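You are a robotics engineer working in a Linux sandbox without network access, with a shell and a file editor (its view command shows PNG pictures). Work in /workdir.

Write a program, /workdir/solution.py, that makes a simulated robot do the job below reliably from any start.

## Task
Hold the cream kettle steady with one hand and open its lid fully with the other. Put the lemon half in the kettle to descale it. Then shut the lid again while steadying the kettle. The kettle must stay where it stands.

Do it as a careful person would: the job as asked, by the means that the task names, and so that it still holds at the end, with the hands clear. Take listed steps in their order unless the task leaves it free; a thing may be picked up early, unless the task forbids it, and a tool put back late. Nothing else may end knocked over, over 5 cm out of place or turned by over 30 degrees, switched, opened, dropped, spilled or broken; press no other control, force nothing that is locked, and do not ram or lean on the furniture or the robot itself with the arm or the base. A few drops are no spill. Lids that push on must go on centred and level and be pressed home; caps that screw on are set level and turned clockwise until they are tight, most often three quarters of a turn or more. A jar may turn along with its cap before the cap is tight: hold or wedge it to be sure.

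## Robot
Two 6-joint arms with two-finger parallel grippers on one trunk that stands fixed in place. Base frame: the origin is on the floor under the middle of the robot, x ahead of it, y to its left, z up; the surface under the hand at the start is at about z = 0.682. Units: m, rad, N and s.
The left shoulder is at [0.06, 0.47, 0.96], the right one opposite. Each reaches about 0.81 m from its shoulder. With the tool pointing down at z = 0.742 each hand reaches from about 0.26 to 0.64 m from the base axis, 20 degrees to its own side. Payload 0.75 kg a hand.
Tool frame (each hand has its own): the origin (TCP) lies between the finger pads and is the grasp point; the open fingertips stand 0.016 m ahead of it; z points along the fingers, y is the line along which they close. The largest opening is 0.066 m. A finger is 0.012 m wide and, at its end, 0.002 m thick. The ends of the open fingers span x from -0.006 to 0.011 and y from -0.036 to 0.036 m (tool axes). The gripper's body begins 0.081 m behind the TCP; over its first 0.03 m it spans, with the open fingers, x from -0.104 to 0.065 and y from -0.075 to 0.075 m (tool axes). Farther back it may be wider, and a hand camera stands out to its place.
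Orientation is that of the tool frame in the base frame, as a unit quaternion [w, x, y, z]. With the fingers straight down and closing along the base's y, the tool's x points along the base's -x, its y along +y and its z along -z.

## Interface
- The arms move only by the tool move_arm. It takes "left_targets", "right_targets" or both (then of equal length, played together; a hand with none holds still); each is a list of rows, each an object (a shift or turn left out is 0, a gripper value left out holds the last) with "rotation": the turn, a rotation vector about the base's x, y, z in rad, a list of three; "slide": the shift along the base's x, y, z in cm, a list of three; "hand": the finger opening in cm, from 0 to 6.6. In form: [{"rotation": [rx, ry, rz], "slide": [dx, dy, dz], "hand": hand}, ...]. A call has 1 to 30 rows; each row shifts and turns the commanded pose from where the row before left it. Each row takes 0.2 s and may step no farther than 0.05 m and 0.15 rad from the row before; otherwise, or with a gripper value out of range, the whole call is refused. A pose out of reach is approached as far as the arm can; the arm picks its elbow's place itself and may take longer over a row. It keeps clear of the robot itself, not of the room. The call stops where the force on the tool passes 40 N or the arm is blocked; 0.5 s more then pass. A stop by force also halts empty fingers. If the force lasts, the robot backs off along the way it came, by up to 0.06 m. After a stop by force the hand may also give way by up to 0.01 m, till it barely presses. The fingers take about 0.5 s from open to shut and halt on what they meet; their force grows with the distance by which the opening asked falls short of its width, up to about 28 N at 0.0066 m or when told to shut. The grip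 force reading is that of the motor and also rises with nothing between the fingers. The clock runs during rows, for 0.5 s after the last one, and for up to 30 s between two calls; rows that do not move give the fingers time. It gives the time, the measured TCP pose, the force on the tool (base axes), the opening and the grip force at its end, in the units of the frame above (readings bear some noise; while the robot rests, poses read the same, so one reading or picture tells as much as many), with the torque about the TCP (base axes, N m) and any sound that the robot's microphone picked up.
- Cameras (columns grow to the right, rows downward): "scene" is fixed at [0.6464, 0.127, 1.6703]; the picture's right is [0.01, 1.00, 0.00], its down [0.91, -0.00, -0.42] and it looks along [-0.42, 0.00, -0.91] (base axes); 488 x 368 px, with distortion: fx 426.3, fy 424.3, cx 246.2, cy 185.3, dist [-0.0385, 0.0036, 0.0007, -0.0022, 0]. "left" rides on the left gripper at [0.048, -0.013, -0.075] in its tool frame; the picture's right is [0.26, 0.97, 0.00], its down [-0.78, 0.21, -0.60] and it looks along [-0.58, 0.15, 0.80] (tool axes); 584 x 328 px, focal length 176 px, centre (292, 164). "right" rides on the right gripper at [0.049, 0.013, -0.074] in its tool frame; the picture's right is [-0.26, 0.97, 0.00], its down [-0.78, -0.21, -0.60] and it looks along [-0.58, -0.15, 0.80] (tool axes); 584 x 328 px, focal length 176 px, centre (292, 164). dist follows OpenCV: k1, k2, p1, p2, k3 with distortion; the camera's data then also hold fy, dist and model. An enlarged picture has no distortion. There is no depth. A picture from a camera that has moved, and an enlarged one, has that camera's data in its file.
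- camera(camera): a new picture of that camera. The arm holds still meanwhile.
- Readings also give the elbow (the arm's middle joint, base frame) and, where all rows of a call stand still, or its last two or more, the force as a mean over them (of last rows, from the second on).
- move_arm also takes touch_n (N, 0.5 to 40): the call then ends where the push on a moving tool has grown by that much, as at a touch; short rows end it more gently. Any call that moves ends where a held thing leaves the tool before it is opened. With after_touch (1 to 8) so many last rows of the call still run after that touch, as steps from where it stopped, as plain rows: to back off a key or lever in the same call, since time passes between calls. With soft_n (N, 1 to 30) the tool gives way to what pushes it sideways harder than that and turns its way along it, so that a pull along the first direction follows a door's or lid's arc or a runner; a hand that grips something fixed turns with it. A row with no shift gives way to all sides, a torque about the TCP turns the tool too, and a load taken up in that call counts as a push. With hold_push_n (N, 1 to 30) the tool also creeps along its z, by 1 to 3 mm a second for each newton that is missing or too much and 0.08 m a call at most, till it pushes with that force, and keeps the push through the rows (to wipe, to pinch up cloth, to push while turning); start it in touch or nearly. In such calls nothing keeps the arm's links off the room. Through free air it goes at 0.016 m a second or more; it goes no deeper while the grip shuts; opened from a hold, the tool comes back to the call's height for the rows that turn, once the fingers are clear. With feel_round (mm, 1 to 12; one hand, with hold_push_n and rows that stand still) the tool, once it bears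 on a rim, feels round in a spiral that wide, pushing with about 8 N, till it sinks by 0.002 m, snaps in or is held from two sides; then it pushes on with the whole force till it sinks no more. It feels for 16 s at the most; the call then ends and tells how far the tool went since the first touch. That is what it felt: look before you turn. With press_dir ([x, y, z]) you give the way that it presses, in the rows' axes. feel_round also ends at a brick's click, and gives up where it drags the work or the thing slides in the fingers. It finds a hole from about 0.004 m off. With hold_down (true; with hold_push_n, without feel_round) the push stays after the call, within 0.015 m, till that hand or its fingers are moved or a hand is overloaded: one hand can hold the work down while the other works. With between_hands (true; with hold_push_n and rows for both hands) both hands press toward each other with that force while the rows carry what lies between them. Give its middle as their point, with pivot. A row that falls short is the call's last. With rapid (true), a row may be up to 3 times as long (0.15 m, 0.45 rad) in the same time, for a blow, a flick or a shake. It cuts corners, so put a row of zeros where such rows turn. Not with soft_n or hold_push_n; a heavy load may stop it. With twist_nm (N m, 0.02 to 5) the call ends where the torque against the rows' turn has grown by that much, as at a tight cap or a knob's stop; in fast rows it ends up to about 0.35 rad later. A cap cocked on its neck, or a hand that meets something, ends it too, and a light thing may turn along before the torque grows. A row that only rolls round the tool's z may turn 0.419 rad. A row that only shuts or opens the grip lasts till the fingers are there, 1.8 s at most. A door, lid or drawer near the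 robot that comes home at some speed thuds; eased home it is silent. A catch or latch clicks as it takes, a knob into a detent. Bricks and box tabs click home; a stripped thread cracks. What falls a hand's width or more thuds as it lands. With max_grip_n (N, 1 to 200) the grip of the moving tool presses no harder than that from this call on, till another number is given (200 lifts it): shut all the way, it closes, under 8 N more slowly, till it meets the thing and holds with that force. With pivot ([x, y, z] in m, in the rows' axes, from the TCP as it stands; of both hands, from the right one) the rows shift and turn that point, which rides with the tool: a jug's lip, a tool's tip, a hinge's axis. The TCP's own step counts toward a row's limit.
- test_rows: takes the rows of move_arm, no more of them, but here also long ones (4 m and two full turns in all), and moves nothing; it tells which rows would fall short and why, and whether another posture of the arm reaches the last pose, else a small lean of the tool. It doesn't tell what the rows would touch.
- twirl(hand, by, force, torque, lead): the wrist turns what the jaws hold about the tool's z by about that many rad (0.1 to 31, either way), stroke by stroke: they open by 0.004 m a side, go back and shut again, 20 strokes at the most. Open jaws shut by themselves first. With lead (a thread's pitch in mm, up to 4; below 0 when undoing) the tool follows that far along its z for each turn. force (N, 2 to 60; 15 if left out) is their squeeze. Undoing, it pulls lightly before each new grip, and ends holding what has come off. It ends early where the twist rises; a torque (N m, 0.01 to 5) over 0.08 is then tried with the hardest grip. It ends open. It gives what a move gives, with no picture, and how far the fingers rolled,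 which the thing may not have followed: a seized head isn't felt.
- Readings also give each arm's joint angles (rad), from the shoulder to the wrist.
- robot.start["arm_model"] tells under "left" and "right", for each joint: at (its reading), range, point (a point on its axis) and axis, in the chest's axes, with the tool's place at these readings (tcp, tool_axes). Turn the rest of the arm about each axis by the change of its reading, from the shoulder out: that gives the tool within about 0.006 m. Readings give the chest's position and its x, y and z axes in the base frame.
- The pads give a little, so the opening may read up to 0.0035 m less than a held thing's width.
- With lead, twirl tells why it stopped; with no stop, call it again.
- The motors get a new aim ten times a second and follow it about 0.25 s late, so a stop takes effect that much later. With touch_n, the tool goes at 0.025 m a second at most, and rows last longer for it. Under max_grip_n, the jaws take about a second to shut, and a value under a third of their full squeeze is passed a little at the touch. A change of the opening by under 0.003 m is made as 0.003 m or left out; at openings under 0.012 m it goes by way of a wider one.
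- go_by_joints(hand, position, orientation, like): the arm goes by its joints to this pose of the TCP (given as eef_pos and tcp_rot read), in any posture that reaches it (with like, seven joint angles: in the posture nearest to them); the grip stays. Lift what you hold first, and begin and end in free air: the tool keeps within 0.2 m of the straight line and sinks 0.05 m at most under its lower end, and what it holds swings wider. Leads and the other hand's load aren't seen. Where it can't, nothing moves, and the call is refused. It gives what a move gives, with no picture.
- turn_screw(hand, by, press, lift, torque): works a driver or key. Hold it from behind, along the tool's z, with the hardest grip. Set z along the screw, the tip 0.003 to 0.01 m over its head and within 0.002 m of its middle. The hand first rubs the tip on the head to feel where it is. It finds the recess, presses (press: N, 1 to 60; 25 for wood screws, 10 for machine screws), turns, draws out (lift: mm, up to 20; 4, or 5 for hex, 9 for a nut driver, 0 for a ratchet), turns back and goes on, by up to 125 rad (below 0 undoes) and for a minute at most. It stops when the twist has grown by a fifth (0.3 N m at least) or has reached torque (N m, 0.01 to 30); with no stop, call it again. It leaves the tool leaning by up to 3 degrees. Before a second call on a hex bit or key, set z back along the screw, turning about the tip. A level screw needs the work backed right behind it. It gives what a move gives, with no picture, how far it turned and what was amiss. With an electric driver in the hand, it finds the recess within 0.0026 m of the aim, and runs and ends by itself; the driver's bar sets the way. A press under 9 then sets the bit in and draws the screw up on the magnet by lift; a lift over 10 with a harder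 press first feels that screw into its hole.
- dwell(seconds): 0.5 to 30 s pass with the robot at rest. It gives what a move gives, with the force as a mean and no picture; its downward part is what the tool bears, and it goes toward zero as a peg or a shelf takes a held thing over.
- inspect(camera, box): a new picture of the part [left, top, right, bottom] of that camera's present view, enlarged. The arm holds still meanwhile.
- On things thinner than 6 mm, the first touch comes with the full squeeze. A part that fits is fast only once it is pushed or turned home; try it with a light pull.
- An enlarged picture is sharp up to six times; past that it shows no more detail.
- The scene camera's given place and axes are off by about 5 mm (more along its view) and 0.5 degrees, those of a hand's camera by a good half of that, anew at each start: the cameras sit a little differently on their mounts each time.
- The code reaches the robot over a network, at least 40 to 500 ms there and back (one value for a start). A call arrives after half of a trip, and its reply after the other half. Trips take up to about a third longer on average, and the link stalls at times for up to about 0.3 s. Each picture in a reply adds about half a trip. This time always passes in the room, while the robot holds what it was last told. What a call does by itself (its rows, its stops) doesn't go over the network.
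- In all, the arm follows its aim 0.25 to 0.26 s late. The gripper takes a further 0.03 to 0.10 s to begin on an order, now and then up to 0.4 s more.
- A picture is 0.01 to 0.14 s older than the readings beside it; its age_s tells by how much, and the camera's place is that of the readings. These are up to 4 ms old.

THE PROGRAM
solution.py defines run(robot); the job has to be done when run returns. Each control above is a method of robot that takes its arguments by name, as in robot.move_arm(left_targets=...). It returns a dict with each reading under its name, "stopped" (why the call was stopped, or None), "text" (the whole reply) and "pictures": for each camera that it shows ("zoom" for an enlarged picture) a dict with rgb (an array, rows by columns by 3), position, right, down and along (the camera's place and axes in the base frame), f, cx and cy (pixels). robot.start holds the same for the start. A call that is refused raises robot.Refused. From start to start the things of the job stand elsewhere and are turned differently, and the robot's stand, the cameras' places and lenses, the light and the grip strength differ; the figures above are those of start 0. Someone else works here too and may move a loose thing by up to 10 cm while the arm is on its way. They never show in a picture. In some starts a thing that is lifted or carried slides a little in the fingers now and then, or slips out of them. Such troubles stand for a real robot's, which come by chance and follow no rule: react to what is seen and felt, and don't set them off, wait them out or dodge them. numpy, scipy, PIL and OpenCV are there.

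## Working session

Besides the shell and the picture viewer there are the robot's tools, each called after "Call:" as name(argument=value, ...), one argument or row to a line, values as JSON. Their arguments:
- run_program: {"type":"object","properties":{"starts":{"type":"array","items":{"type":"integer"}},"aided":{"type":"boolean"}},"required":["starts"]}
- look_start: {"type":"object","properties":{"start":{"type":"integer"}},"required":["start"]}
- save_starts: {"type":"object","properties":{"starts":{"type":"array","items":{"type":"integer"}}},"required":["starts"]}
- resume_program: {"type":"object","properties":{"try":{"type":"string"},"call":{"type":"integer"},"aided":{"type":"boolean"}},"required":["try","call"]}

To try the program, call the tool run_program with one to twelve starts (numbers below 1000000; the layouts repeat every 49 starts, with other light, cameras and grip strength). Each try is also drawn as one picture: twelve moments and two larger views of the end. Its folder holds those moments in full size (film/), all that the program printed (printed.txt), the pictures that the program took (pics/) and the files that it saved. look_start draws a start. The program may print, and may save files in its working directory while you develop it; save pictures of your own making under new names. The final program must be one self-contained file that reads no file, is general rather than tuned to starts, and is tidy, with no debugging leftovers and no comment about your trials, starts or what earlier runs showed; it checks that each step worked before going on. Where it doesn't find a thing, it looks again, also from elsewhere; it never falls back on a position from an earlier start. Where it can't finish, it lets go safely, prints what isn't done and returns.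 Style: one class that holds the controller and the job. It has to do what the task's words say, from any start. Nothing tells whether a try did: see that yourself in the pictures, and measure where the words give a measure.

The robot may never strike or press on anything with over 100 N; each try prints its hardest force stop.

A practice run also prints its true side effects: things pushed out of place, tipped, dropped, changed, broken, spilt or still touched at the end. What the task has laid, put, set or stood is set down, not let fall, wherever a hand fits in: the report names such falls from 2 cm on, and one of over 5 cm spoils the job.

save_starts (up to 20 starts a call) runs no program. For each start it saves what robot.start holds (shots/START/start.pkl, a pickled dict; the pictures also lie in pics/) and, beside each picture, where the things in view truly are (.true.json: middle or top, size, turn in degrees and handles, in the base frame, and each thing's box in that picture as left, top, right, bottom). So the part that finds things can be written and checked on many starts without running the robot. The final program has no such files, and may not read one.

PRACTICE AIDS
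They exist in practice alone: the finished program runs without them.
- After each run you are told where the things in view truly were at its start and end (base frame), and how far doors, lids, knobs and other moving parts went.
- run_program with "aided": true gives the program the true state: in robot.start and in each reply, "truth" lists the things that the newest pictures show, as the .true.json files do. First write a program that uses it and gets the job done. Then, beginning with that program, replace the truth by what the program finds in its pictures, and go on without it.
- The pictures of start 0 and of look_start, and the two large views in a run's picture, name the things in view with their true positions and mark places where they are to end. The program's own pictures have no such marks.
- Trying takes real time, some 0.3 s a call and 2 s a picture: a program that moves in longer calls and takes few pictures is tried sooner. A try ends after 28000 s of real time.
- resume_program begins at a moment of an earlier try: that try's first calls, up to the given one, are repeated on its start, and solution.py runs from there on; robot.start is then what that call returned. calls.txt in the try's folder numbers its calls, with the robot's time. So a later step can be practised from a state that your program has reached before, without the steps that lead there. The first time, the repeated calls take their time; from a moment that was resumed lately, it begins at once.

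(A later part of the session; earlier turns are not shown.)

```bash
cd /workdir && cat src/b_planner.py
```

```text
# ---------------------------------------------------------------- grips

STANDOFF = 0.09
HANDLE_GAP, KNOB_GAP, DROP_GAP = 0.044, 0.048, 0.06
UNLATCHED = 0.2
SLOT = np.array([-0.0495, 0.0, 0.1985])  # between the rim and the lid's front edge, behind the spout
FORK_AXES = np.stack([Y, Z, X], 1)  # level, pointing at the handle, one finger above the other
FORK_LIDS = np.radians([-2.0, 12.0, 24.0, 35.0, 46.0, 65.0, 83.0])
FORK_TURNS = [0.0, 0.08, 0.25, 0.4, 0.55, 0.85, 1.0]  # shares of the way from the first pose to the last
FORK_DEPTHS = [0.0, 0.0, 0.12, 0.55, 1.0, 1.0, 1.0]
FIRST_LEVER = 0.097  # from the hinge to the fingertip when it has just got under the lid
SHIFT_WAY = np.array([0.0, 0.33, 0.67, 1.0, 1.0, 1.0, 1.0, 1.0, 1.0, 1.0])  # shares of the way and of the roll
SHIFT_ROLL = np.array([0.0, 0.0, 0.0, 0.0, 0.0, 0.25, 0.5, 0.75, 1.0, 1.0])
SHIFT_LIFT = np.r_[np.full(9, 0.012), 0.0]
SHIFT_ROLL_LIFT = np.array([0.0, 0.0, 0.0, 0.0, 0.008, 0.028, 0.03, 0.028, 0.024, LEMON_RADIUS])
ROLLS, ROCKS = 0.03, 0.05  # how far a lemon set on its edge rolls: to its rest, and at the most
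HOLD_BONUS = 2.0  # in the planner's costs, for leaving the hand on the handle


def to_base(kettle, position, turn):
    """Poses in kettle axes as poses in the base frame."""
    yaw = spin(2, kettle[2])
    return position @ yaw.T + [kettle[0], kettle[1], COUNTER], yaw @ turn


def backed(position, turn, distance):
    return position - np.asarray(distance)[..., None] * turn[..., 2], turn


def raised(position, turn, height):
    return position + height * Z, turn


def handle_pose(grip):
    turn = tool_turn(grip["azimuth"], grip["elevation"], grip["flip"], HANDLE_TANGENTS[grip["at"]])
    return backed(HANDLE[grip["at"]], turn @ spin(2, grip["roll"]), grip["shy"])


def knob_pose(grip, lid):
    """The tool on the knob; it turns with the lid by the share `follow`, the rest slips in the pads."""
    slip = (1 - grip["follow"]) * grip["sweep"] / 2
    normal = turned(spin(1, slip), Z)
    turn = spin(1, grip["follow"] * lid) @ tool_turn(grip["azimuth"], grip["elevation"], grip["flip"], normal)
    return backed(swung(KNOB - 0.002 * Z, lid) - PAD_MIDDLE * turn[..., 0], turn, 0.005)


def fork_pose(grip, lid, gap=WIDE, tip=None):
    """The tool with its lower fingertip under the lid at this angle, or at the point `tip`."""
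    share, depth = np.interp(lid, FORK_LIDS, FORK_TURNS), np.interp(lid, FORK_LIDS, FORK_DEPTHS)
    turn = (spin(1, grip["pitch"] + share * (grip["last_pitch"] - grip["pitch"]))
            @ spin(2, grip["skew"] + share * grip["veer"]) @ spin(0, share * grip["roll"]) @ FORK_AXES)
    if tip is None:
        lever = FIRST_LEVER + depth * (grip["lever"] - FIRST_LEVER)
        tip = swung(np.stack(np.broadcast_arrays(HINGE[0] - lever, 0.0, LID_BOTTOM), -1), lid)
    tip = tip + (0.01 * np.sin(grip["skew"]) * (1 - depth) + grip["aside"] * depth)[..., None] * Y
    lower = turned(turn, FINGERTIP * Z - np.asarray(gap)[..., None] / 2 * Y)
    turn = turn @ spin(2, (1 - grip["flip"]) * np.pi / 2)
    return tip - lower - PAD_MIDDLE * turn[..., 0], turn


def lemon_pose(grip, lemon):
    """The tool round the lemon's rim, which lies on the counter or, with the cut side up, above it."""
    turn = tool_turn(grip["azimuth"], grip["elevation"], grip["flip"])
    middle = lemon_frame(lemon)[0]
    if cut_side_up(lemon):
        position = middle + 0.003 * turn[..., 2]
    else:
        tip = middle + (0.002 + 0.005 * np.cos(grip["elevation"]))[..., None] * Z
        position = tip + 0.009 * turn[..., 2] * (X + Y) - FINGERTIP * turn[..., 2]
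    return position - PAD_MIDDLE * turn[..., 0], turn


def shift_poses(grip, lemon):
    """The tool as it moves the lemon low over the counter and, if the grip says so, rolls it onto its edge."""
    position, turn = lemon_pose(grip, lemon)
    start = lemon_frame(lemon)[0]
    held = turned(np.swapaxes(turn, -1, -2), position - start)
    rolling = grip["roll"] != 0
    centre = np.stack([start[0] + SHIFT_WAY * (grip["x"] - start[0]), start[1] + SHIFT_WAY * (grip["y"] - start[1]),
                       start[2] + SHIFT_LIFT + rolling * SHIFT_ROLL_LIFT], -1)
    turn = (tool_turn(grip["azimuth"], grip["elevation"] - SHIFT_ROLL * grip["dip"], grip["flip"])
            @ spin(2, SHIFT_ROLL * grip["roll"]))
    return centre + turned(turn, held), turn


def drop_pose(grip, lowered=True):
    """The tool with the lemon in the kettle's mouth or, before it is lowered, clear above the rim."""
    turn = tool_turn(grip["azimuth"], grip["elevation"], grip["flip"]) @ spin(2, grip["roll"])
    height = RIM_TOP + (grip["height"] if lowered else 0.042)
    return backed(np.stack(np.broadcast_arrays(-grip["ahead"], 0.0, height), -1), turn, grip["shy"])


# ---------------------------------------------------------------- planning

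def candidates(**axes):
    """Every combination of these values, as columns that broadcast along a track."""
    return {name: values[:, None] for name, values in zip(axes, grid(*axes.values()))}


def only(grips, wanted):
    return {name: column[wanted.ravel()] for name, column in grips.items()}


def around(step):
    return np.radians(np.arange(0.0, 360.0, step))


def joined(*poses):
    """Poses of all candidates, one after the other along the track."""
    shapes = [np.broadcast_shapes(position.shape[:-1], turn.shape[:-2]) for position, turn in poses]
    return (np.concatenate([np.broadcast_to(p, s + (3,)) for (p, _), s in zip(poses, shapes)], 1),
            np.concatenate([np.broadcast_to(t, s + (3, 3)) for (_, t), s in zip(poses, shapes)], 1))


def rank(hand, grips, track, gaps, lids, kettle, dislike, touching=False, keep=300):
    """The grips whose track the arm can follow with all but the touching balls clear, best first."""
    stretch = np.linalg.norm(track[0] - TOOL * track[1][..., 2] - SHOULDER[hand], axis=-1).max(1)
    near = np.flatnonzero(stretch < 0.596)
    joints = np.concatenate([inverse(hand, track[0][near], track[1][near], bend) for bend in (1, -1)])
    source = np.tile(near, 2)
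    room, bent = limit_room(joints).min(1), np.abs(joints[..., 4]).min(1)
    smooth = np.abs(np.diff(joints, axis=1)).max((1, 2)) < 1.2
    cost = (dislike[source, 0] + shortfall(-stretch[source], -0.51, 0.03) + shortfall(room, 0.45, 0.25)
            + shortfall(-stretch[source], -0.575, 0.006) + shortfall(room, 0.12, 0.03) + shortfall(bent, 0.55, 0.18)
            + 0.03 * np.abs(joints[:, 0, [3, 5]]).sum(1))
    usable = np.flatnonzero(smooth & (room > 0.03) & (bent > 0.2))
    usable = usable[np.argsort(cost[usable])]
    gaps = np.broadcast_to(gaps, track[0].shape[:2])
    touching = np.broadcast_to(touching, (len(stretch), len(BALLS)))
    plans = []
    while len(usable) and len(plans) < keep:
        batch, usable = usable[:1000], usable[1000:]
        balls = arm_balls(hand, joints[batch], gaps[source[batch]])
        rooms = np.where(touching[source[batch], None], 1.0, clearance(balls, kettle, lids)).min((1, 2))
        plans += [SimpleNamespace(hand=hand, cost=cost[k] + shortfall(room, 0.012, 0.007), joints=joints[k], balls=swept,
                                  grip={name: column[source[k], 0] for name, column in grips.items()})
                  for k, room, swept in zip(batch, rooms, balls) if room > 0.001]
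    return sorted(plans, key=lambda plan: plan.cost)[:keep]


def handle_plans(hand, kettle):
    grips = candidates(at=[6, 8, 10, 13, 16, 19, 22], azimuth=around(7.5),
                       elevation=np.radians([0, 12, 24, 36, 48, 60]), flip=[1, -1],
                       roll=[-0.35, 0.0, 0.35], shy=[-0.003, 0.006])
    grips = only(grips, np.abs((handle_pose(grips)[1][..., 2] * HANDLE_TANGENTS[grips["at"]]).sum(-1)) < 0.8)
    pose = handle_pose(grips)
    slant = np.abs((pose[1][..., 2] * HANDLE_TANGENTS[grips["at"]]).sum(-1))
    track = joined(backed(*pose, STANDOFF), backed(*pose, 0.04), pose, pose)
    dislike = shortfall(-slant, -0.4, 0.25) + 0.3 * (grips["flip"] < 0) + 3.0 * (grips["roll"] != 0) + 2.0 * (grips["shy"] > 0)
    lids, gaps = np.array([0.0, 0.0, 0.0, OPEN]), np.array([HANDLE_GAP] * 3 + [0.034])
    return rank(hand, grips, to_base(kettle, *track), gaps, lids, kettle, dislike, BALLS < 2, 600)


def knob_plans(hand, kettle, sweep):
    """Grips on the knob that take the lid from shut to the angle `sweep`."""
    whole = sweep == OPEN
    grips = candidates(azimuth=around(12), elevation=np.radians([17, 22, 30, 38, 46, 55, 65, 78]),
                       follow=np.linspace(0.0, 1.0, 6 if whole else 1), flip=[1, -1], sweep=[sweep])
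    lids = np.linspace(0.0, sweep, 7 if whole else 2)
    swing = knob_pose(grips, lids)
    track = joined(backed(*knob_pose(grips, lids[:1]), STANDOFF), swing,
                   backed(*knob_pose(grips, lids[-1:]), STANDOFF - 0.02))
    normals = turned(spin(1, lids), Z)
    skew = np.abs((swing[1][..., 1] * normals).sum(-1)).max(1, keepdims=True)
    rise = -(swing[1][..., 2] * normals).sum(-1).max(1, keepdims=True)
    dislike = (skew / 0.25) ** 2 + shortfall(rise, 0.5, 0.2) + 100 * ((skew > 0.45) | (rise < 0.25))
    return rank(hand, grips, to_base(kettle, *track), KNOB_GAP, np.r_[0.0, lids, sweep], kettle, dislike, BALLS < 6)


def hook_hold(grips, lids):
    """How far the upper finger reaches over the lid's edge, and the angle by which the lid can lag behind it."""
    position, turn = fork_pose(grips, lids, grips["gap"])
    tip = position + turned(turn, FINGERTIP * Z + (grips["flip"] * grips["gap"] / 2)[..., None] * Y)
    finger = swung(tip[..., None, :] - np.linspace(0.0, 0.06, 13)[:, None] * turn[..., None, :, 2], -lids[:, None])
    overlap = np.minimum(LID_RADIUS - np.hypot(finger[..., 0], finger[..., 1]), finger[..., 0] - LID_FRONT)
    angles = (finger[..., 2] - LID_TOP) / np.maximum(HINGE[0] - finger[..., 0], 0.01)
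    return overlap[..., 0], np.where(overlap > 0, angles, 1.0).min(-1)


def fork_plans(hand, kettle):
    """Ways to get one finger under the lid's front edge, lift it, and later hook it with the other."""
    toward = in_kettle_axes(kettle, SHOULDER[hand])
    side = -np.sign(toward[1])
    grips = candidates(pitch=np.radians([38, 46, 54]), skew=side * np.radians([-12, 0, 12, 24, 34, 42, 50]),
                       last_pitch=np.radians([15, 30, 42, 54]), veer=side * np.radians([-12, 0, 15]),
                       roll=side * np.radians([0, 30, 60]), lever=[0.042, 0.055], aside=side * np.array([0.0, 0.018]),
                       gap=[0.042, 0.05, 0.058, WIDE], flip=[1, -1])
    hooked = FORK_LIDS[-3:]
    overlap, play = hook_hold(grips, hooked)
    overlap, last_play = overlap.min(1, keepdims=True), play[:, :1]
    wanted = (overlap > 0.009) & (play.min(1, keepdims=True) > 0.04) & (last_play < 0.36)
    dislike = ((grips["skew"] / 0.45) ** 2 + ((grips["pitch"] - 0.8) / 0.2) ** 2 + (grips["roll"] / 1.0) ** 2
               + (grips["veer"] / 0.6) ** 2 + shortfall(overlap, 0.02, 0.007) + shortfall(-last_play, -0.25, 0.07))
    grips, dislike = only(grips, wanted), dislike[wanted][:, None]
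    entry = fork_pose(grips, FORK_LIDS[:1], tip=SLOT)
    last = fork_pose(grips, FORK_LIDS[-1:])
    track = joined(backed(*entry, STANDOFF), entry, fork_pose(grips, FORK_LIDS),
                   fork_pose(grips, hooked[::-2], grips["gap"]), fork_pose(grips, hooked[-1:], grips["gap"]),
                   backed(*last, 0.04), backed(*last, STANDOFF))
    lids = np.clip(np.r_[AJAR, AJAR, FORK_LIDS, hooked[::-2], OPEN, OPEN, OPEN], AJAR, OPEN)
    gaps = np.where(np.isin(np.arange(len(lids)), [9, 10]), grips["gap"], WIDE)
    lower_finger = (BALLS < 18) & (BALLS % 2 == (grips["flip"] > 0))
    return rank(hand, grips, to_base(kettle, *track), gaps, lids, kettle, dislike, lower_finger)


def pick_plans(hand, kettle, lemon):
    grips = candidates(azimuth=around(10), elevation=np.radians([44, 50, 57, 65, 75, 85]), flip=[1, -1])
    pose = lemon_pose(grips, lemon)
    track = joined(backed(*pose, STANDOFF), backed(*pose, 0.05), pose, raised(*pose, 0.06))
    askew = pose[1][..., 1] @ lemon_frame(lemon)[1][:, 2]
    dislike = shortfall(grips["elevation"], 1.1, 0.3) + 0.5 * (grips["flip"] < 0) + (askew / 0.25) ** 2
    return rank(hand, grips, track, WIDE, OPEN, kettle, dislike, BALLS < 6)


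def drop_plans(hand, kettle):
    grips = candidates(azimuth=around(10), elevation=np.radians([15, 25, 35, 45, 57, 70]), flip=[1, -1],
                       height=[-0.014, 0.0, 0.012, 0.024, 0.034], ahead=[0.008, 0.018], shy=[0.003, 0.012],
                       roll=[-0.5, 0.0, 0.5])
    above = drop_pose(grips, False)
    track = joined(backed(*above, STANDOFF), above, drop_pose(grips))
    dislike = (((grips["height"] + 0.014) / 0.025) ** 2 + 0.5 * (grips["flip"] < 0)
               + 100 * (grips["ahead"] + grips["shy"] - 0.011) + 2 * np.abs(grips["roll"]))
    return rank(hand, grips, to_base(kettle, *track), DROP_GAP, OPEN, kettle, dislike, keep=1000)


def cost_beside(plan, other):
    """A plan's cost while the other arm's balls are there."""
    room = np.inf if other is None else room_between(plan.balls, other).min()
    return plan.cost + shortfall(room, 0.035, 0.015) if room > 0.008 else np.inf


def best_beside(plans, other):
    best, least = None, np.inf
    for plan in plans:
        if plan.cost >= least:
            break
        cost = cost_beside(plan, other)
        if cost < least:
            best, least = plan, cost
    return best, least


def best_carry(picks, drops, other=None):
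    """The cost, pick and drop that go best together: the wrist turns little between them and stays bent."""
    if not picks or not drops:
        return np.inf, None, None
    starts, ends = (np.array([plan.joints[0, 3:] for plan in plans]) for plans in (picks, drops))
    costs = np.add.outer(*([cost_beside(plan, other) for plan in plans] for plans in (picks, drops)))
    costs = np.where(np.outer(starts[:, 1], ends[:, 1]) > 0, costs + 0.4 * cdist(starts, ends), np.inf)
    pick, drop = np.unravel_index(costs.argmin(), costs.shape)
    return costs[pick, drop], picks[pick], drops[drop]


def plan_lid(kettle):
    """Which hand holds the handle and how, and how the other one works the lid."""
    best = SimpleNamespace(cost=80.0, hold=None)
    for holder in HANDS:
        holds, opener = handle_plans(holder, kettle), OTHER[holder]
        if not holds:
            continue
        ways = ([knob_plans(opener, kettle, OPEN)], [knob_plans(opener, kettle, UNLATCHED), fork_plans(opener, kettle)])
        for hold in holds:
            for way in ways:
                cost = hold.cost + 4.0 * (len(way) - 1)
                if not all(way) or cost + sum(plans[0].cost for plans in way) >= best.cost:
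                    continue
                chosen, costs = zip(*[best_beside(plans, hold.balls[-1]) for plans in way])
                if cost + sum(costs) < best.cost:
                    best = SimpleNamespace(cost=cost + sum(costs), hold=hold, knob=chosen[0],
                                           fork=chosen[1] if len(way) > 1 else None)
    return best if best.hold else None


def lemon_room(kettle, places):
    """The distance from a lemon's middle at these places of the counter to the kettle."""
    points = np.concatenate([places, np.full(places.shape[:-1] + (1,), COUNTER + LEMON_RADIUS)], -1)
    return kettle_distance(in_kettle_axes(kettle, points), OPEN)


def shift_plans(hand, kettle, lemon, corner, places, place_costs, rolling):
    """Ways to leave the lemon, turned over or not, at one of these places and away from the counter's corner."""
    if rolling:
        tilts = dict(elevation=np.radians([44, 48, 53]), dip=np.radians([0, 8, 18]), roll=[np.pi, -np.pi])
    else:
        tilts = dict(elevation=np.radians([35, 45, 57, 70, 82]), dip=[0.0], roll=[0.0])
    grips = candidates(place=np.arange(len(places)), azimuth=around(15), flip=[1, -1], **tilts)
    heading = rolling * np.stack([np.cos(grips["azimuth"]), np.sin(grips["azimuth"])], -1)
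    release = places[grips["place"]] - ROLLS * heading
    grips["x"], grips["y"] = np.moveaxis(release, -1, 0)
    way = lemon[:2] + np.linspace(0.3, 1.0, 4)[:, None] * (release - lemon[:2])
    room = lemon_room(kettle, np.concatenate([way, release + ROCKS * heading], 1)).min(1, keepdims=True)
    margin = (np.minimum(release, release + ROCKS * heading) - corner).min(-1)
    tilt = np.pi - 2 * grips["elevation"] + grips["dip"]
    length = np.linalg.norm(release - lemon[:2], axis=-1)
    dislike = (place_costs[grips["place"]] + 8 * length + shortfall(room, 0.075, 0.025)
               + shortfall(margin, 0.09, 0.025) + rolling * shortfall(tilt, 1.7, 0.2))
    wanted = (margin > 0.035) & (room > 0.038) & (tilt > 1.45 if rolling else length > 0.03)
    grips, dislike = only(grips, wanted), dislike[wanted][:, None]
    poses = shift_poses(grips, lemon)
    first, last = lemon_pose(grips, lemon), (poses[0][:, -1:], poses[1][:, -1:])
    track = joined(backed(*first, STANDOFF), first, poses, backed(*last, STANDOFF))
    return rank(hand, grips, track, WIDE, OPEN, kettle, dislike, BALLS < 10, 30)


def plan_lemon(kettle, lemon, corner, holder, holder_balls):
    """The next move of the lemon: into the kettle, or first to a place where it lies well for that.

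    Lying on its cut side, the lemon can be pinched only by the very fingertips, so it is turned over
    before it is lifted high, wherever there is room for that.
    """
    drops = {hand: drop_plans(hand, kettle) for hand in HANDS}

    def best_way_in(lying):
        picks = {hand: pick_plans(hand, kettle, lying) for hand in HANDS}
        options = [best_carry(picks[hand], drops[hand]) + (False,) for hand in HANDS]
        if holder:
            cost, pick, drop = best_carry(picks[OTHER[holder]], drops[OTHER[holder]], holder_balls)
            options.append((cost - HOLD_BONUS, pick, drop, True))
        return min(options, key=lambda option: option[0])

    pinched = not cut_side_up(lemon)
    direct = best_way_in(lemon)
    options = [(direct[0] + 40.0 * pinched,) + direct[1:]]
    if options[0][0] > 8.0:
        places = np.stack(grid(np.arange(corner[0] + 0.05, 0.53, 0.03), np.arange(corner[1] + 0.05, 0.1, 0.03)), 1)
        places = places[lemon_room(kettle, places) > 0.048]
        costs = 6.0 + np.array([best_way_in(np.r_[place, 0.0, 0.0, 1.0])[0] for place in places])
        costs = np.minimum(costs, (costs + 12.0 + 60.0 * cdist(places, places)).min(1))
        for rolling, surcharge in [(True, 0.0), (False, 45.0)] if pinched else [(False, 0.0)]:
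            if min(option[0] for option in options) < surcharge:
                break
            for hand in HANDS:
                for plan in shift_plans(hand, kettle, lemon, corner, places, costs + surcharge, rolling):
                    options.append((plan.cost, plan, None, False))
                    if holder == OTHER[hand]:
                        options.append((cost_beside(plan, holder_balls) - HOLD_BONUS, plan, None, True))
    cost, pick, drop, holding = min(options, key=lambda option: option[0])
    return SimpleNamespace(pick=pick, drop=drop, holding=holding) if np.isfinite(cost) else None
```

```bash
cd /workdir && cat src/c_vision.py
```

```text
# ---------------------------------------------------------------- outlines

# The estimated state: the kettle's x, y and yaw, the lid's angle, the lemon (see lemon_frame),
# the joints' reading errors and the cameras' mounts.
KETTLE, LID, LEMON = slice(0, 3), 3, slice(4, 9)
SLACK = {"left": slice(9, 15), "right": slice(15, 21)}
MOUNT = {"left": slice(21, 27), "right": slice(27, 33), "scene": slice(33, 39)}
SLACK_SPREAD = np.radians([1.0, 1.0, 1.0, 3.0, 3.0, 3.0])
STATE_SPREAD = np.r_[np.full(9, 1e-4), SLACK_SPREAD, SLACK_SPREAD,
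                     np.tile(np.repeat([0.0025, 0.004], 3), 2), np.repeat([0.006, 0.008], 3)]

# Kinds of edge, by how much it counts that the outside is brighter, darker or less yellow.
DARK, CREAM, BRIGHT, EITHER, YELLOW = np.array(
    [[1.0, 0.3, 0.0], [0.7, 1.0, 1.0], [0.0, 1.0, 0.0], [1.0, 1.0, 0.0], [0.0, 0.0, 0.9]])
ON_KETTLE, ON_LID, ON_LEMON, ON_TOOL = range(4)
NOTHING = SimpleNamespace(score=0.0, merit=0.0)  # a fit that failed

# The edges of the right hand's fingers as its camera sees them, y counted from the pad.
FINGER_EDGES = np.array([[[0.0179, -0.02, -0.028], [0.0094, -0.003, 0.0125]],
                         [[-0.001, 0.0, 0.0109], [-0.0112, 0.0, -0.0389]],
                         [[0.0094, 0.003, 0.0125], [0.0179, 0.02, -0.028]],
                         [[-0.0063, 0.0, -0.0443], [-0.0018, 0.0, 0.0021]]])


def rings(radii, heights, count=48):
    angles = np.linspace(0.0, 2 * np.pi, count, endpoint=False)
    return np.vstack([np.c_[radius * np.cos(angles), radius * np.sin(angles), np.full(count, height)]
                      for radius, height in zip(radii, heights)])


QUARTER = np.linspace(0.0, np.pi / 2, 7)
BODY_CLOUD = rings(BODY_RADII, BODY_HEIGHTS)
RIM_CLOUD = rings([RIM_RADIUS] * 2, [BODY_HEIGHTS[-1], RIM_TOP])
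LID_CLOUD = np.maximum(rings(LID_RADIUS * np.array([1.0, 1.0, 0.94, 0.75, 0.4]),
                             [0.197, 0.199, 0.2015, 0.2038, 0.206]), [LID_FRONT, -1.0, 0.0])
PLUG_CLOUD = np.maximum(rings([0.052], [LID_BOTTOM]), [LID_FRONT + 0.004, -1.0, 0.0])
KNOB_CLOUD = KNOB + rings(KNOB_RADIUS - 0.004 * (1 - np.sin(2 * QUARTER)), 0.004 * np.cos(2 * QUARTER), 24)
LEMON_CLOUD = rings(LEMON_RADIUS * np.cos(QUARTER), LEMON_RADIUS * np.sin(QUARTER), 32)
FLESH_EDGE = rings([0.0228], [-0.0007])
SPOUT_ANGLES = np.linspace(-0.9, 0.9, 25)
SPOUT_RADII = RIM_RADIUS + 0.0209 * np.exp(-np.abs(SPOUT_ANGLES / 0.3027) ** 1.9)
SPOUT_EDGE = np.c_[-SPOUT_RADII * np.cos(SPOUT_ANGLES), SPOUT_RADII * np.sin(SPOUT_ANGLES), np.full(25, 0.1945)]


def edge(points, tangents, kind, carrier, keep=slice(None)):
    """Outline samples as rows of point, tangent (clockwise in the picture), kind and carrier."""
    return np.c_[points, unit(tangents), np.tile(np.r_[kind, carrier], (len(points), 1))][keep]


def silhouette(cloud, eye, spacing):
    """Points and tangents along the outline of a convex cloud as seen from the eye."""
    along = unit(cloud.mean(0) - eye)
    right = unit(np.cross(along, [0.6, 0.48, 0.64]))
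    rays = cloud - eye
    flat = np.c_[rays @ right, rays @ np.cross(along, right)] / np.maximum(rays @ along, 1e-3)[:, None]
    corners = cv2.convexHull(1000 * flat.astype(np.float32), returnPoints=False)[:, 0]
    loop = cloud[np.r_[corners, corners[0]]]
    points = resample(loop, int(np.linalg.norm(np.diff(loop, axis=0), axis=1).sum() / spacing) + 2)[:-1]
    return points, np.roll(points, -1, 0) - np.roll(points, 1, 0)


def behind_kettle(points, eye, lid):
    """Which of these points, in kettle axes, the body or the lid hides from the eye."""
    steps = np.r_[np.arange(0.002, 0.03, 0.004), np.arange(0.03, 0.26, 0.008)]
    steps = np.minimum(steps, np.linalg.norm(eye - points, axis=1)[:, None])
    probes = points[:, None] + unit(eye - points)[:, None] * steps[..., None]
    height, shut = probes[..., 2], swung(probes, -lid)
    wall = np.interp(height, BODY_HEIGHTS, BODY_RADII) - 0.0025
    in_body = (np.hypot(probes[..., 0], probes[..., 1]) < wall) & (height < RIM_TOP - 0.002)
    in_lid = ((np.hypot(shut[..., 0], shut[..., 1]) < LID_RADIUS - 0.002) & (shut[..., 0] > LID_FRONT + 0.002)
              & (shut[..., 2] > 0.194) & (shut[..., 2] < 0.203))
    return (in_body | in_lid).any(1)


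def kettle_outline(state, view):
    eye, lid = in_kettle_axes(state, eye_of(state, view)), state[LID]
    body, tangents = silhouette(BODY_CLOUD, eye, 0.006)
    foot = body[:, 2] < BODY_HEIGHTS[0] + 0.001
    parts = [edge(body, tangents, BRIGHT, ON_KETTLE, foot),
             edge(body, tangents, CREAM, ON_KETTLE, ~foot & (body[:, 2] < 0.175))]
    rim, tangents = silhouette(RIM_CLOUD, eye, 0.005)
    shown = (rim[:, 0] > -0.025) & ((rim[:, 2] < BODY_HEIGHTS[-1] + 0.001) | (lid > 0.3))
    parts += [edge(rim, tangents, EITHER, ON_KETTLE, shown),
              edge(SPOUT_EDGE, np.gradient(SPOUT_EDGE, axis=0), EITHER, ON_KETTLE)]
    for sense in (1, -1):
        outward = unit(np.cross(sense * HANDLE_TANGENTS, HANDLE - eye))
        parts.append(edge(HANDLE + HANDLE_RADIUS * outward, sense * HANDLE_TANGENTS, DARK, ON_KETTLE))
    cloud = np.vstack([LID_CLOUD, PLUG_CLOUD]) if lid > 0.3 else LID_CLOUD
    brim, tangents = silhouette(cloud, swung(eye, -lid), 0.005)
    parts += [edge(brim, tangents, DARK, ON_LID, (brim[:, 0] > LID_FRONT + 0.002) | (lid > 0.3)),
              edge(*silhouette(KNOB_CLOUD, swung(eye, -lid), 0.003), EITHER, ON_LID)]
    outline = np.vstack(parts)
    points = np.where(outline[:, 9:] == ON_LID, swung(outline[:, :3], lid), outline[:, :3])
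    return outline[~behind_kettle(points, eye, lid)]


def lemon_outline(state, view):
    eye, (place, turn) = eye_of(state, view), lemon_frame(state[LEMON])
    seen_from = (eye - place) @ turn
    resolved = view.picture["f"] / np.linalg.norm(seen_from) > 750
    flesh_shown = np.full(len(FLESH_EDGE), resolved and unit(seen_from)[2] < -0.3)
    outline = np.vstack([edge(*silhouette(LEMON_CLOUD, seen_from, 0.003), YELLOW, ON_LEMON),
                         edge(FLESH_EDGE, np.cross(FLESH_EDGE, Z), YELLOW, ON_LEMON, flesh_shown)])
    points = in_kettle_axes(state, outline[:, :3] @ turn.T + place)
    return outline[~behind_kettle(points, in_kettle_axes(state, eye), state[LID])]


def finger_outline(state, view):
    mirror = -SIDE[view.camera]
    ends = (FINGER_EDGES + np.array([-1, -1, 1, 1])[:, None, None] * view.gap / 2 * Y) * [1.0, mirror, 1.0]
    return np.vstack([edge(np.linspace(start, end, 14), np.tile(mirror * (end - start), (14, 1)), DARK, ON_TOOL)
                      for start, end in ends])


# ---------------------------------------------------------------- pictures

def camera_error(state, view):
    """The turn and shift that take the camera from where it is reported to where it is."""
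    mount, given = state[MOUNT[view.camera]], np.asarray(view.picture["position"])
    turn = Rotation.from_rotvec(mount[3:]).as_matrix()
    if view.camera == "scene":
        return turn, given + mount[:3] - turn @ given
    (read_at, true_at), (read, true) = forward(
        view.camera, np.array([view.joints, view.joints + state[SLACK[view.camera]]]))[:2]
    turn = true @ turn @ read.T
    return turn, true_at + true @ (read.T @ (given - read_at) + mount[:3]) - turn @ given


def eye_of(state, view):
    turn, shift = camera_error(state, view)
    return turn @ view.picture["position"] + shift


def placed(state, view, points, carriers):
    """Outline points in the base frame."""
    if carriers[0] == ON_TOOL:
        position, turn = forward(view.camera, view.joints + state[SLACK[view.camera]])[:2]
        return points @ turn.T + position
    if carriers[0] == ON_LEMON:
        place, turn = lemon_frame(state[LEMON])
        return points @ turn.T + place
    points = np.where(carriers[:, None] == ON_LID, swung(points, state[LID]), points)
    return points @ spin(2, state[2]).T + [state[0], state[1], COUNTER]


def camera_axes(picture):
    return np.array([picture["right"], picture["down"], picture["along"]], float)


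def pixels(state, view, points):
    """Where points of the base frame appear in the picture."""
    picture = view.picture
    turn, shift = camera_error(state, view)
    local = ((points - shift) @ turn - picture["position"]) @ camera_axes(picture).T
    x, y = np.moveaxis(local[..., :2] / np.maximum(local[..., 2:], 1e-4), -1, 0)
    k1, k2, p1, p2, k3 = picture.get("dist", np.zeros(5))
    square = np.minimum(x * x + y * y, 1.0)
    gain = 1 + square * (k1 + square * (k2 + square * k3))
    x, y = x * gain + 2 * p1 * x * y + p2 * (square + 2 * x * x), y * gain + 2 * p2 * x * y + p1 * (square + 2 * y * y)
    return np.stack([picture["cx"] + picture["f"] * x, picture["cy"] + picture.get("fy", picture["f"]) * y], -1)


def sample(image, spots):
    spots = (np.clip(spots, -10.0, 1e4) - 0.5).astype(np.float32)
    return cv2.remap(image, spots[..., 0], spots[..., 1], cv2.INTER_LINEAR, borderValue=0)


def channels(view, blur):
    """Brightness and yellowness on a logarithmic scale."""
    logs = np.log(cv2.GaussianBlur(view.picture["rgb"].astype(np.float32), (0, 0), blur) + 12)
    return np.dstack([logs.mean(2), 1.5 * (logs[..., :2].mean(2) - logs[..., 2])])


def gradients(view, blur):
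    image = channels(view, blur) * np.float32(np.sqrt(blur) / 8)
    return np.dstack([cv2.Sobel(image, cv2.CV_32F, 1, 0), cv2.Sobel(image, cv2.CV_32F, 0, 1)])


def edge_strength(slopes, spots, normals, kinds):
    """How much the picture looks like the expected edge; one row of spots for each normal."""
    slope = sample(slopes, spots)
    right, down = normals[:, None, :1], normals[:, None, 1:]
    outward = slope[..., :2] * right + slope[..., 2:] * down
    oblique = 1.5 * np.abs(slope[..., :2] * down - slope[..., 2:] * right)
    brighter, darker, paler = kinds.T[..., None]
    light = np.maximum(brighter * outward[..., 0], -darker * outward[..., 0]) - oblique[..., 0]
    return np.maximum(light, 0.0) + paler * np.maximum(-outward[..., 1] - oblique[..., 1], 0.0)


def certainty(strength):
    return (strength / (strength + 0.03)) ** 2


def visible_outline(state, view, model):
    """The samples of a model's outline that the picture shows, their pixels and their normals."""
    outline = model(state, view)
    if len(outline) == 0:
        return outline, np.zeros((0, 2)), np.zeros((0, 2))
    points = placed(state, view, outline[:, :3], outline[:, 9])
    spots = pixels(state, view, points)
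    ahead = pixels(state, view, placed(state, view, outline[:, :3] + 1e-4 * outline[:, 3:6], outline[:, 9]))
    shown = ((spots > 4) & (spots < np.array(view.picture["rgb"].shape[1::-1]) - 4)).all(1)
    if model is not finger_outline:
        eye = eye_of(state, view)
        centres, radii = view.obstacles(state)
        rays, reach = unit(points - eye), np.linalg.norm(points - eye, axis=1)
        along = np.clip(rays @ (centres - eye).T, 0.0, reach[:, None])
        missed = np.linalg.norm(eye + along[..., None] * rays[:, None] - centres, axis=2)
        shown &= (missed > radii + 0.003).all(1)
    return outline[shown], spots[shown], unit(ahead - spots)[shown, ::-1] * [1.0, -1.0]


def pixel_slopes(state, view, outline, directions):
    """How the outline's pixels move along each of these directions of the state."""
    def spots(moved):
        return pixels(moved, view, placed(moved, view, outline[:, :3], outline[:, 9]))
    here = spots(state)
    return np.stack([spots(state + 1e-3 * direction) - here for direction in directions.T], -1) / 1e-3


def nearest_edges(slopes, spots, normals, kinds, spread):
    """For each sample, the offset along its normal to the likeliest edge, and that edge's weight."""
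    offsets = np.arange(-np.ceil(2.5 * spread) - 1, np.ceil(2.5 * spread) + 1.1, 0.5)
    strength = edge_strength(slopes, spots[:, None] + normals[:, None] * offsets[:, None], normals, kinds)
    before, here, after = strength[:, :-2], strength[:, 1:-1], strength[:, 2:]
    weights = certainty(here) * ((here >= before) & (here > after)) * np.exp(-0.5 * (offsets[1:-1] / spread) ** 2)
    between = 0.25 * (before - after) / np.minimum(before - 2 * here + after, -1e-9)
    best = np.arange(len(spots)), weights.argmax(1)
    return (offsets[1:-1] + np.clip(between, -0.3, 0.3))[best], weights[best]


def refine(mean, root, view, model, slopes, step, spreads):
    """Pull the outline onto the picture's edges; the state is mean + root @ step."""
    for index, spread in enumerate(spreads):
        state = mean + root @ step
        outline, spots, normals = visible_outline(state, view, model)
        if len(outline) < 16:
            return NOTHING
        moves = pixel_slopes(state, view, outline, root)
        design, first = (moves * normals[..., None]).sum(1), step
        for _ in range(3):
            offsets, weights = nearest_edges(slopes, spots + moves @ (step - first), normals, outline[:, 6:9], spread)
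            trust = weights * min(1.0, 40 / (weights.sum() + 1e-9)) / (spreads[-1] * spread)
            information = design.T @ (design * trust[:, None]) + np.eye(len(step))
            step = step + np.linalg.solve(information, design.T @ (trust * offsets) - step)
    return SimpleNamespace(mean=mean + root @ step, cov=root @ np.linalg.solve(information, root.T),
                           score=weights.mean(), count=len(weights), surprise=step @ step,
                           lid_weights=weights[outline[:, 9] == ON_LID],
                           merit=weights.mean() * np.exp(-0.004 * step @ step))


def fit(mean, cov, view, model):
    """The state that best lays a model's outline on the picture, with its covariance and a score."""
    outline, spots, normals = visible_outline(mean, view, model)
    if len(outline) < 16:
        return NOTHING
    root = np.linalg.cholesky(cov)
    moves = pixel_slopes(mean, view, outline, root)
    sizes, modes = np.linalg.svd((moves * normals[..., None]).sum(1), full_matrices=False)[1:]
    blur = np.clip(sizes[0] / np.sqrt(len(outline)) / 4, 1.0, 4.0)
    guesses = np.random.default_rng(0).normal(size=(4000, 6)) * 1.3
    guesses = (guesses * (sizes[:6] > blur * np.sqrt(len(outline)) / 2)) @ modes[:6]
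    shifted = spots[:, None] + np.swapaxes(moves @ guesses.T, 1, 2)
    merits = certainty(edge_strength(gradients(view, blur), shifted, normals, outline[:, 6:9])).mean(0)
    merits *= np.exp(-0.01 * (guesses ** 2).sum(1))
    slopes, fits = gradients(view, 1.0), []
    while len(fits) < 4 and merits.max() > 0:
        best = merits.argmax()
        fits.append(refine(mean, root, view, model, slopes, guesses[best], (2 * blur, 1 + blur, 1.6, 1.2)))
        merits[np.abs(shifted - shifted[:, best, None]).mean((0, 2)) < 2 * blur] = 0.0
    return max(fits, key=lambda found: found.merit, default=NOTHING)


def loosened(mean, cov, part, value, spread):
    """The belief with one part of the state replaced by a rough guess."""
    mean, cov = mean.copy(), cov.copy()
    mean[part] = value
    indices = np.atleast_1d(np.arange(len(mean))[part])
    cov[indices], cov[:, indices] = 0.0, 0.0
    cov[indices, indices] = np.square(spread)
    return mean, cov


def peaks(values, places, count, apart):
    """The places of the highest values, each at least this far from those before it."""
    values, found = values.copy(), []
    while len(found) < count and values.max(initial=0.0) > 0:
        found.append(places[values.argmax()])
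        values[np.linalg.norm(places - found[-1], axis=1) < apart] = 0.0
    return found


COUNTER_GRID = np.stack(grid(np.arange(0.2, 0.72, 0.005), np.arange(-0.45, 0.45, 0.005)), 1)


def ring_spots(mean, view, radius, height):
    """The pixels of a level circle round each place of the counter's grid, one row for each angle."""
    ring = rings([radius], [COUNTER + height], 20)
    return pixels(mean, view, ring[:, None] + np.pad(COUNTER_GRID, ((0, 0), (0, 1))))


def search_kettle(mean, cov, view):
    """Find the kettle anywhere on the counter: first a dark disc at its height, then the yaw."""
    light = channels(view, 1.5)[..., 0]
    inside, outside = (ring_spots(mean, view, radius, HINGE[2]) for radius in (0.047, 0.068))
    contrast = np.clip(sample(light, outside) - sample(light, inside), -0.3, 0.6).mean(0)
    contrast *= (sample(light, inside) > 0).mean(0) > 0.7
    slopes, guesses = gradients(view, 2.0), []
    nudges = np.stack(grid([-3.0, 0.0, 3.0], [-3.0, 0.0, 3.0]), 1)
    for place in peaks(contrast, COUNTER_GRID, 6, 0.03) + [mean[:2]]:
        for yaw in around(10):
            guess = np.r_[place, yaw, mean[3:]]
            outline, spots, normals = visible_outline(guess, view, kettle_outline)
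            if len(outline) > 60:
                strength = edge_strength(slopes, spots[:, None] + nudges, normals, outline[:, 6:9])
                guesses.append((certainty(strength).mean(0).max(), *guess[KETTLE]))
    guesses = np.array(guesses).reshape(-1, 4)
    fits = [fit(*loosened(mean, cov, KETTLE, guess, [0.008, 0.008, 0.15]), view, kettle_outline)
            for guess in peaks(guesses[:, 0], guesses[:, 1:], 4, 0.3)]
    return max(fits, key=lambda found: found.merit, default=NOTHING)


def search_lemon(mean, cov, view):
    """Find the lemon anywhere on the free counter as a yellow spot of its size; its cut side is paler than its peel."""
    yellow = channels(view, 1.0)[..., 1]
    inside, outside = (sample(yellow, ring_spots(mean, view, radius, 0.016)) for radius in (0.012, 0.038))
    contrast = np.percentile(inside, 30, axis=0) - np.maximum(np.percentile(outside, 70, axis=0), 0.0)
    contrast *= room_distance(np.insert(COUNTER_GRID, 2, COUNTER + LEMON_RADIUS, axis=1)) > 0
    best = contrast.argmax()
    if contrast[best] < 0.35:
        return NOTHING
    spot = (contrast > 0.6 * contrast[best]) & (np.linalg.norm(COUNTER_GRID - COUNTER_GRID[best], axis=1) < 0.03)
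    pale = np.median(inside[:, spot]) - np.median(outside[:, spot]) < 1.15

    def fitted(lean, spread):
        guess = np.r_[COUNTER_GRID[spot].mean(0), lean]
        return fit(*loosened(mean, cov, LEMON, guess, [0.008, 0.008, spread, spread, 1e-4]), view, lemon_outline)

    on_face = NOTHING if pale else fitted([0.0, 0.0, 0.0], 1e-4)
    if on_face.score > 0.55:
        return on_face
    on_peel = max((fitted(lean, 0.15) for lean in np.r_[[Z], rings([0.45], [1.0], 6)]), key=lambda found: found.merit)
    return on_peel if 0.75 * on_peel.merit > on_face.merit else on_face


def counter_corner(mean, view):
    """The x of the counter's front edge and the y of its right one: the innermost long, straight lines."""
    image, corner = channels(view, 0.8), []
    for order, across, along in ((1, np.arange(0.2, 0.345, 0.002), np.arange(-0.17, 0.33, 0.004)),
                                 (-1, np.arange(-0.37, -0.17, 0.002), np.arange(0.34, 0.6, 0.004))):
        strip = np.stack(np.meshgrid(across, along, indexing="ij")[::order], -1)
        strip = sample(image, pixels(mean, view, np.insert(strip, 2, COUNTER, axis=-1)))
        steps = np.linalg.norm(strip[4:] - strip[:-4], axis=-1) * (strip[4:, :, 0] * strip[:-4, :, 0] > 0)
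        strength = np.median(steps, axis=1)
        lines = across[2:-2][strength > max(0.7 * strength.max(), 0.08)]
        corner.append(lines.max() if len(lines) else across[-1])
    return np.array(corner)
```

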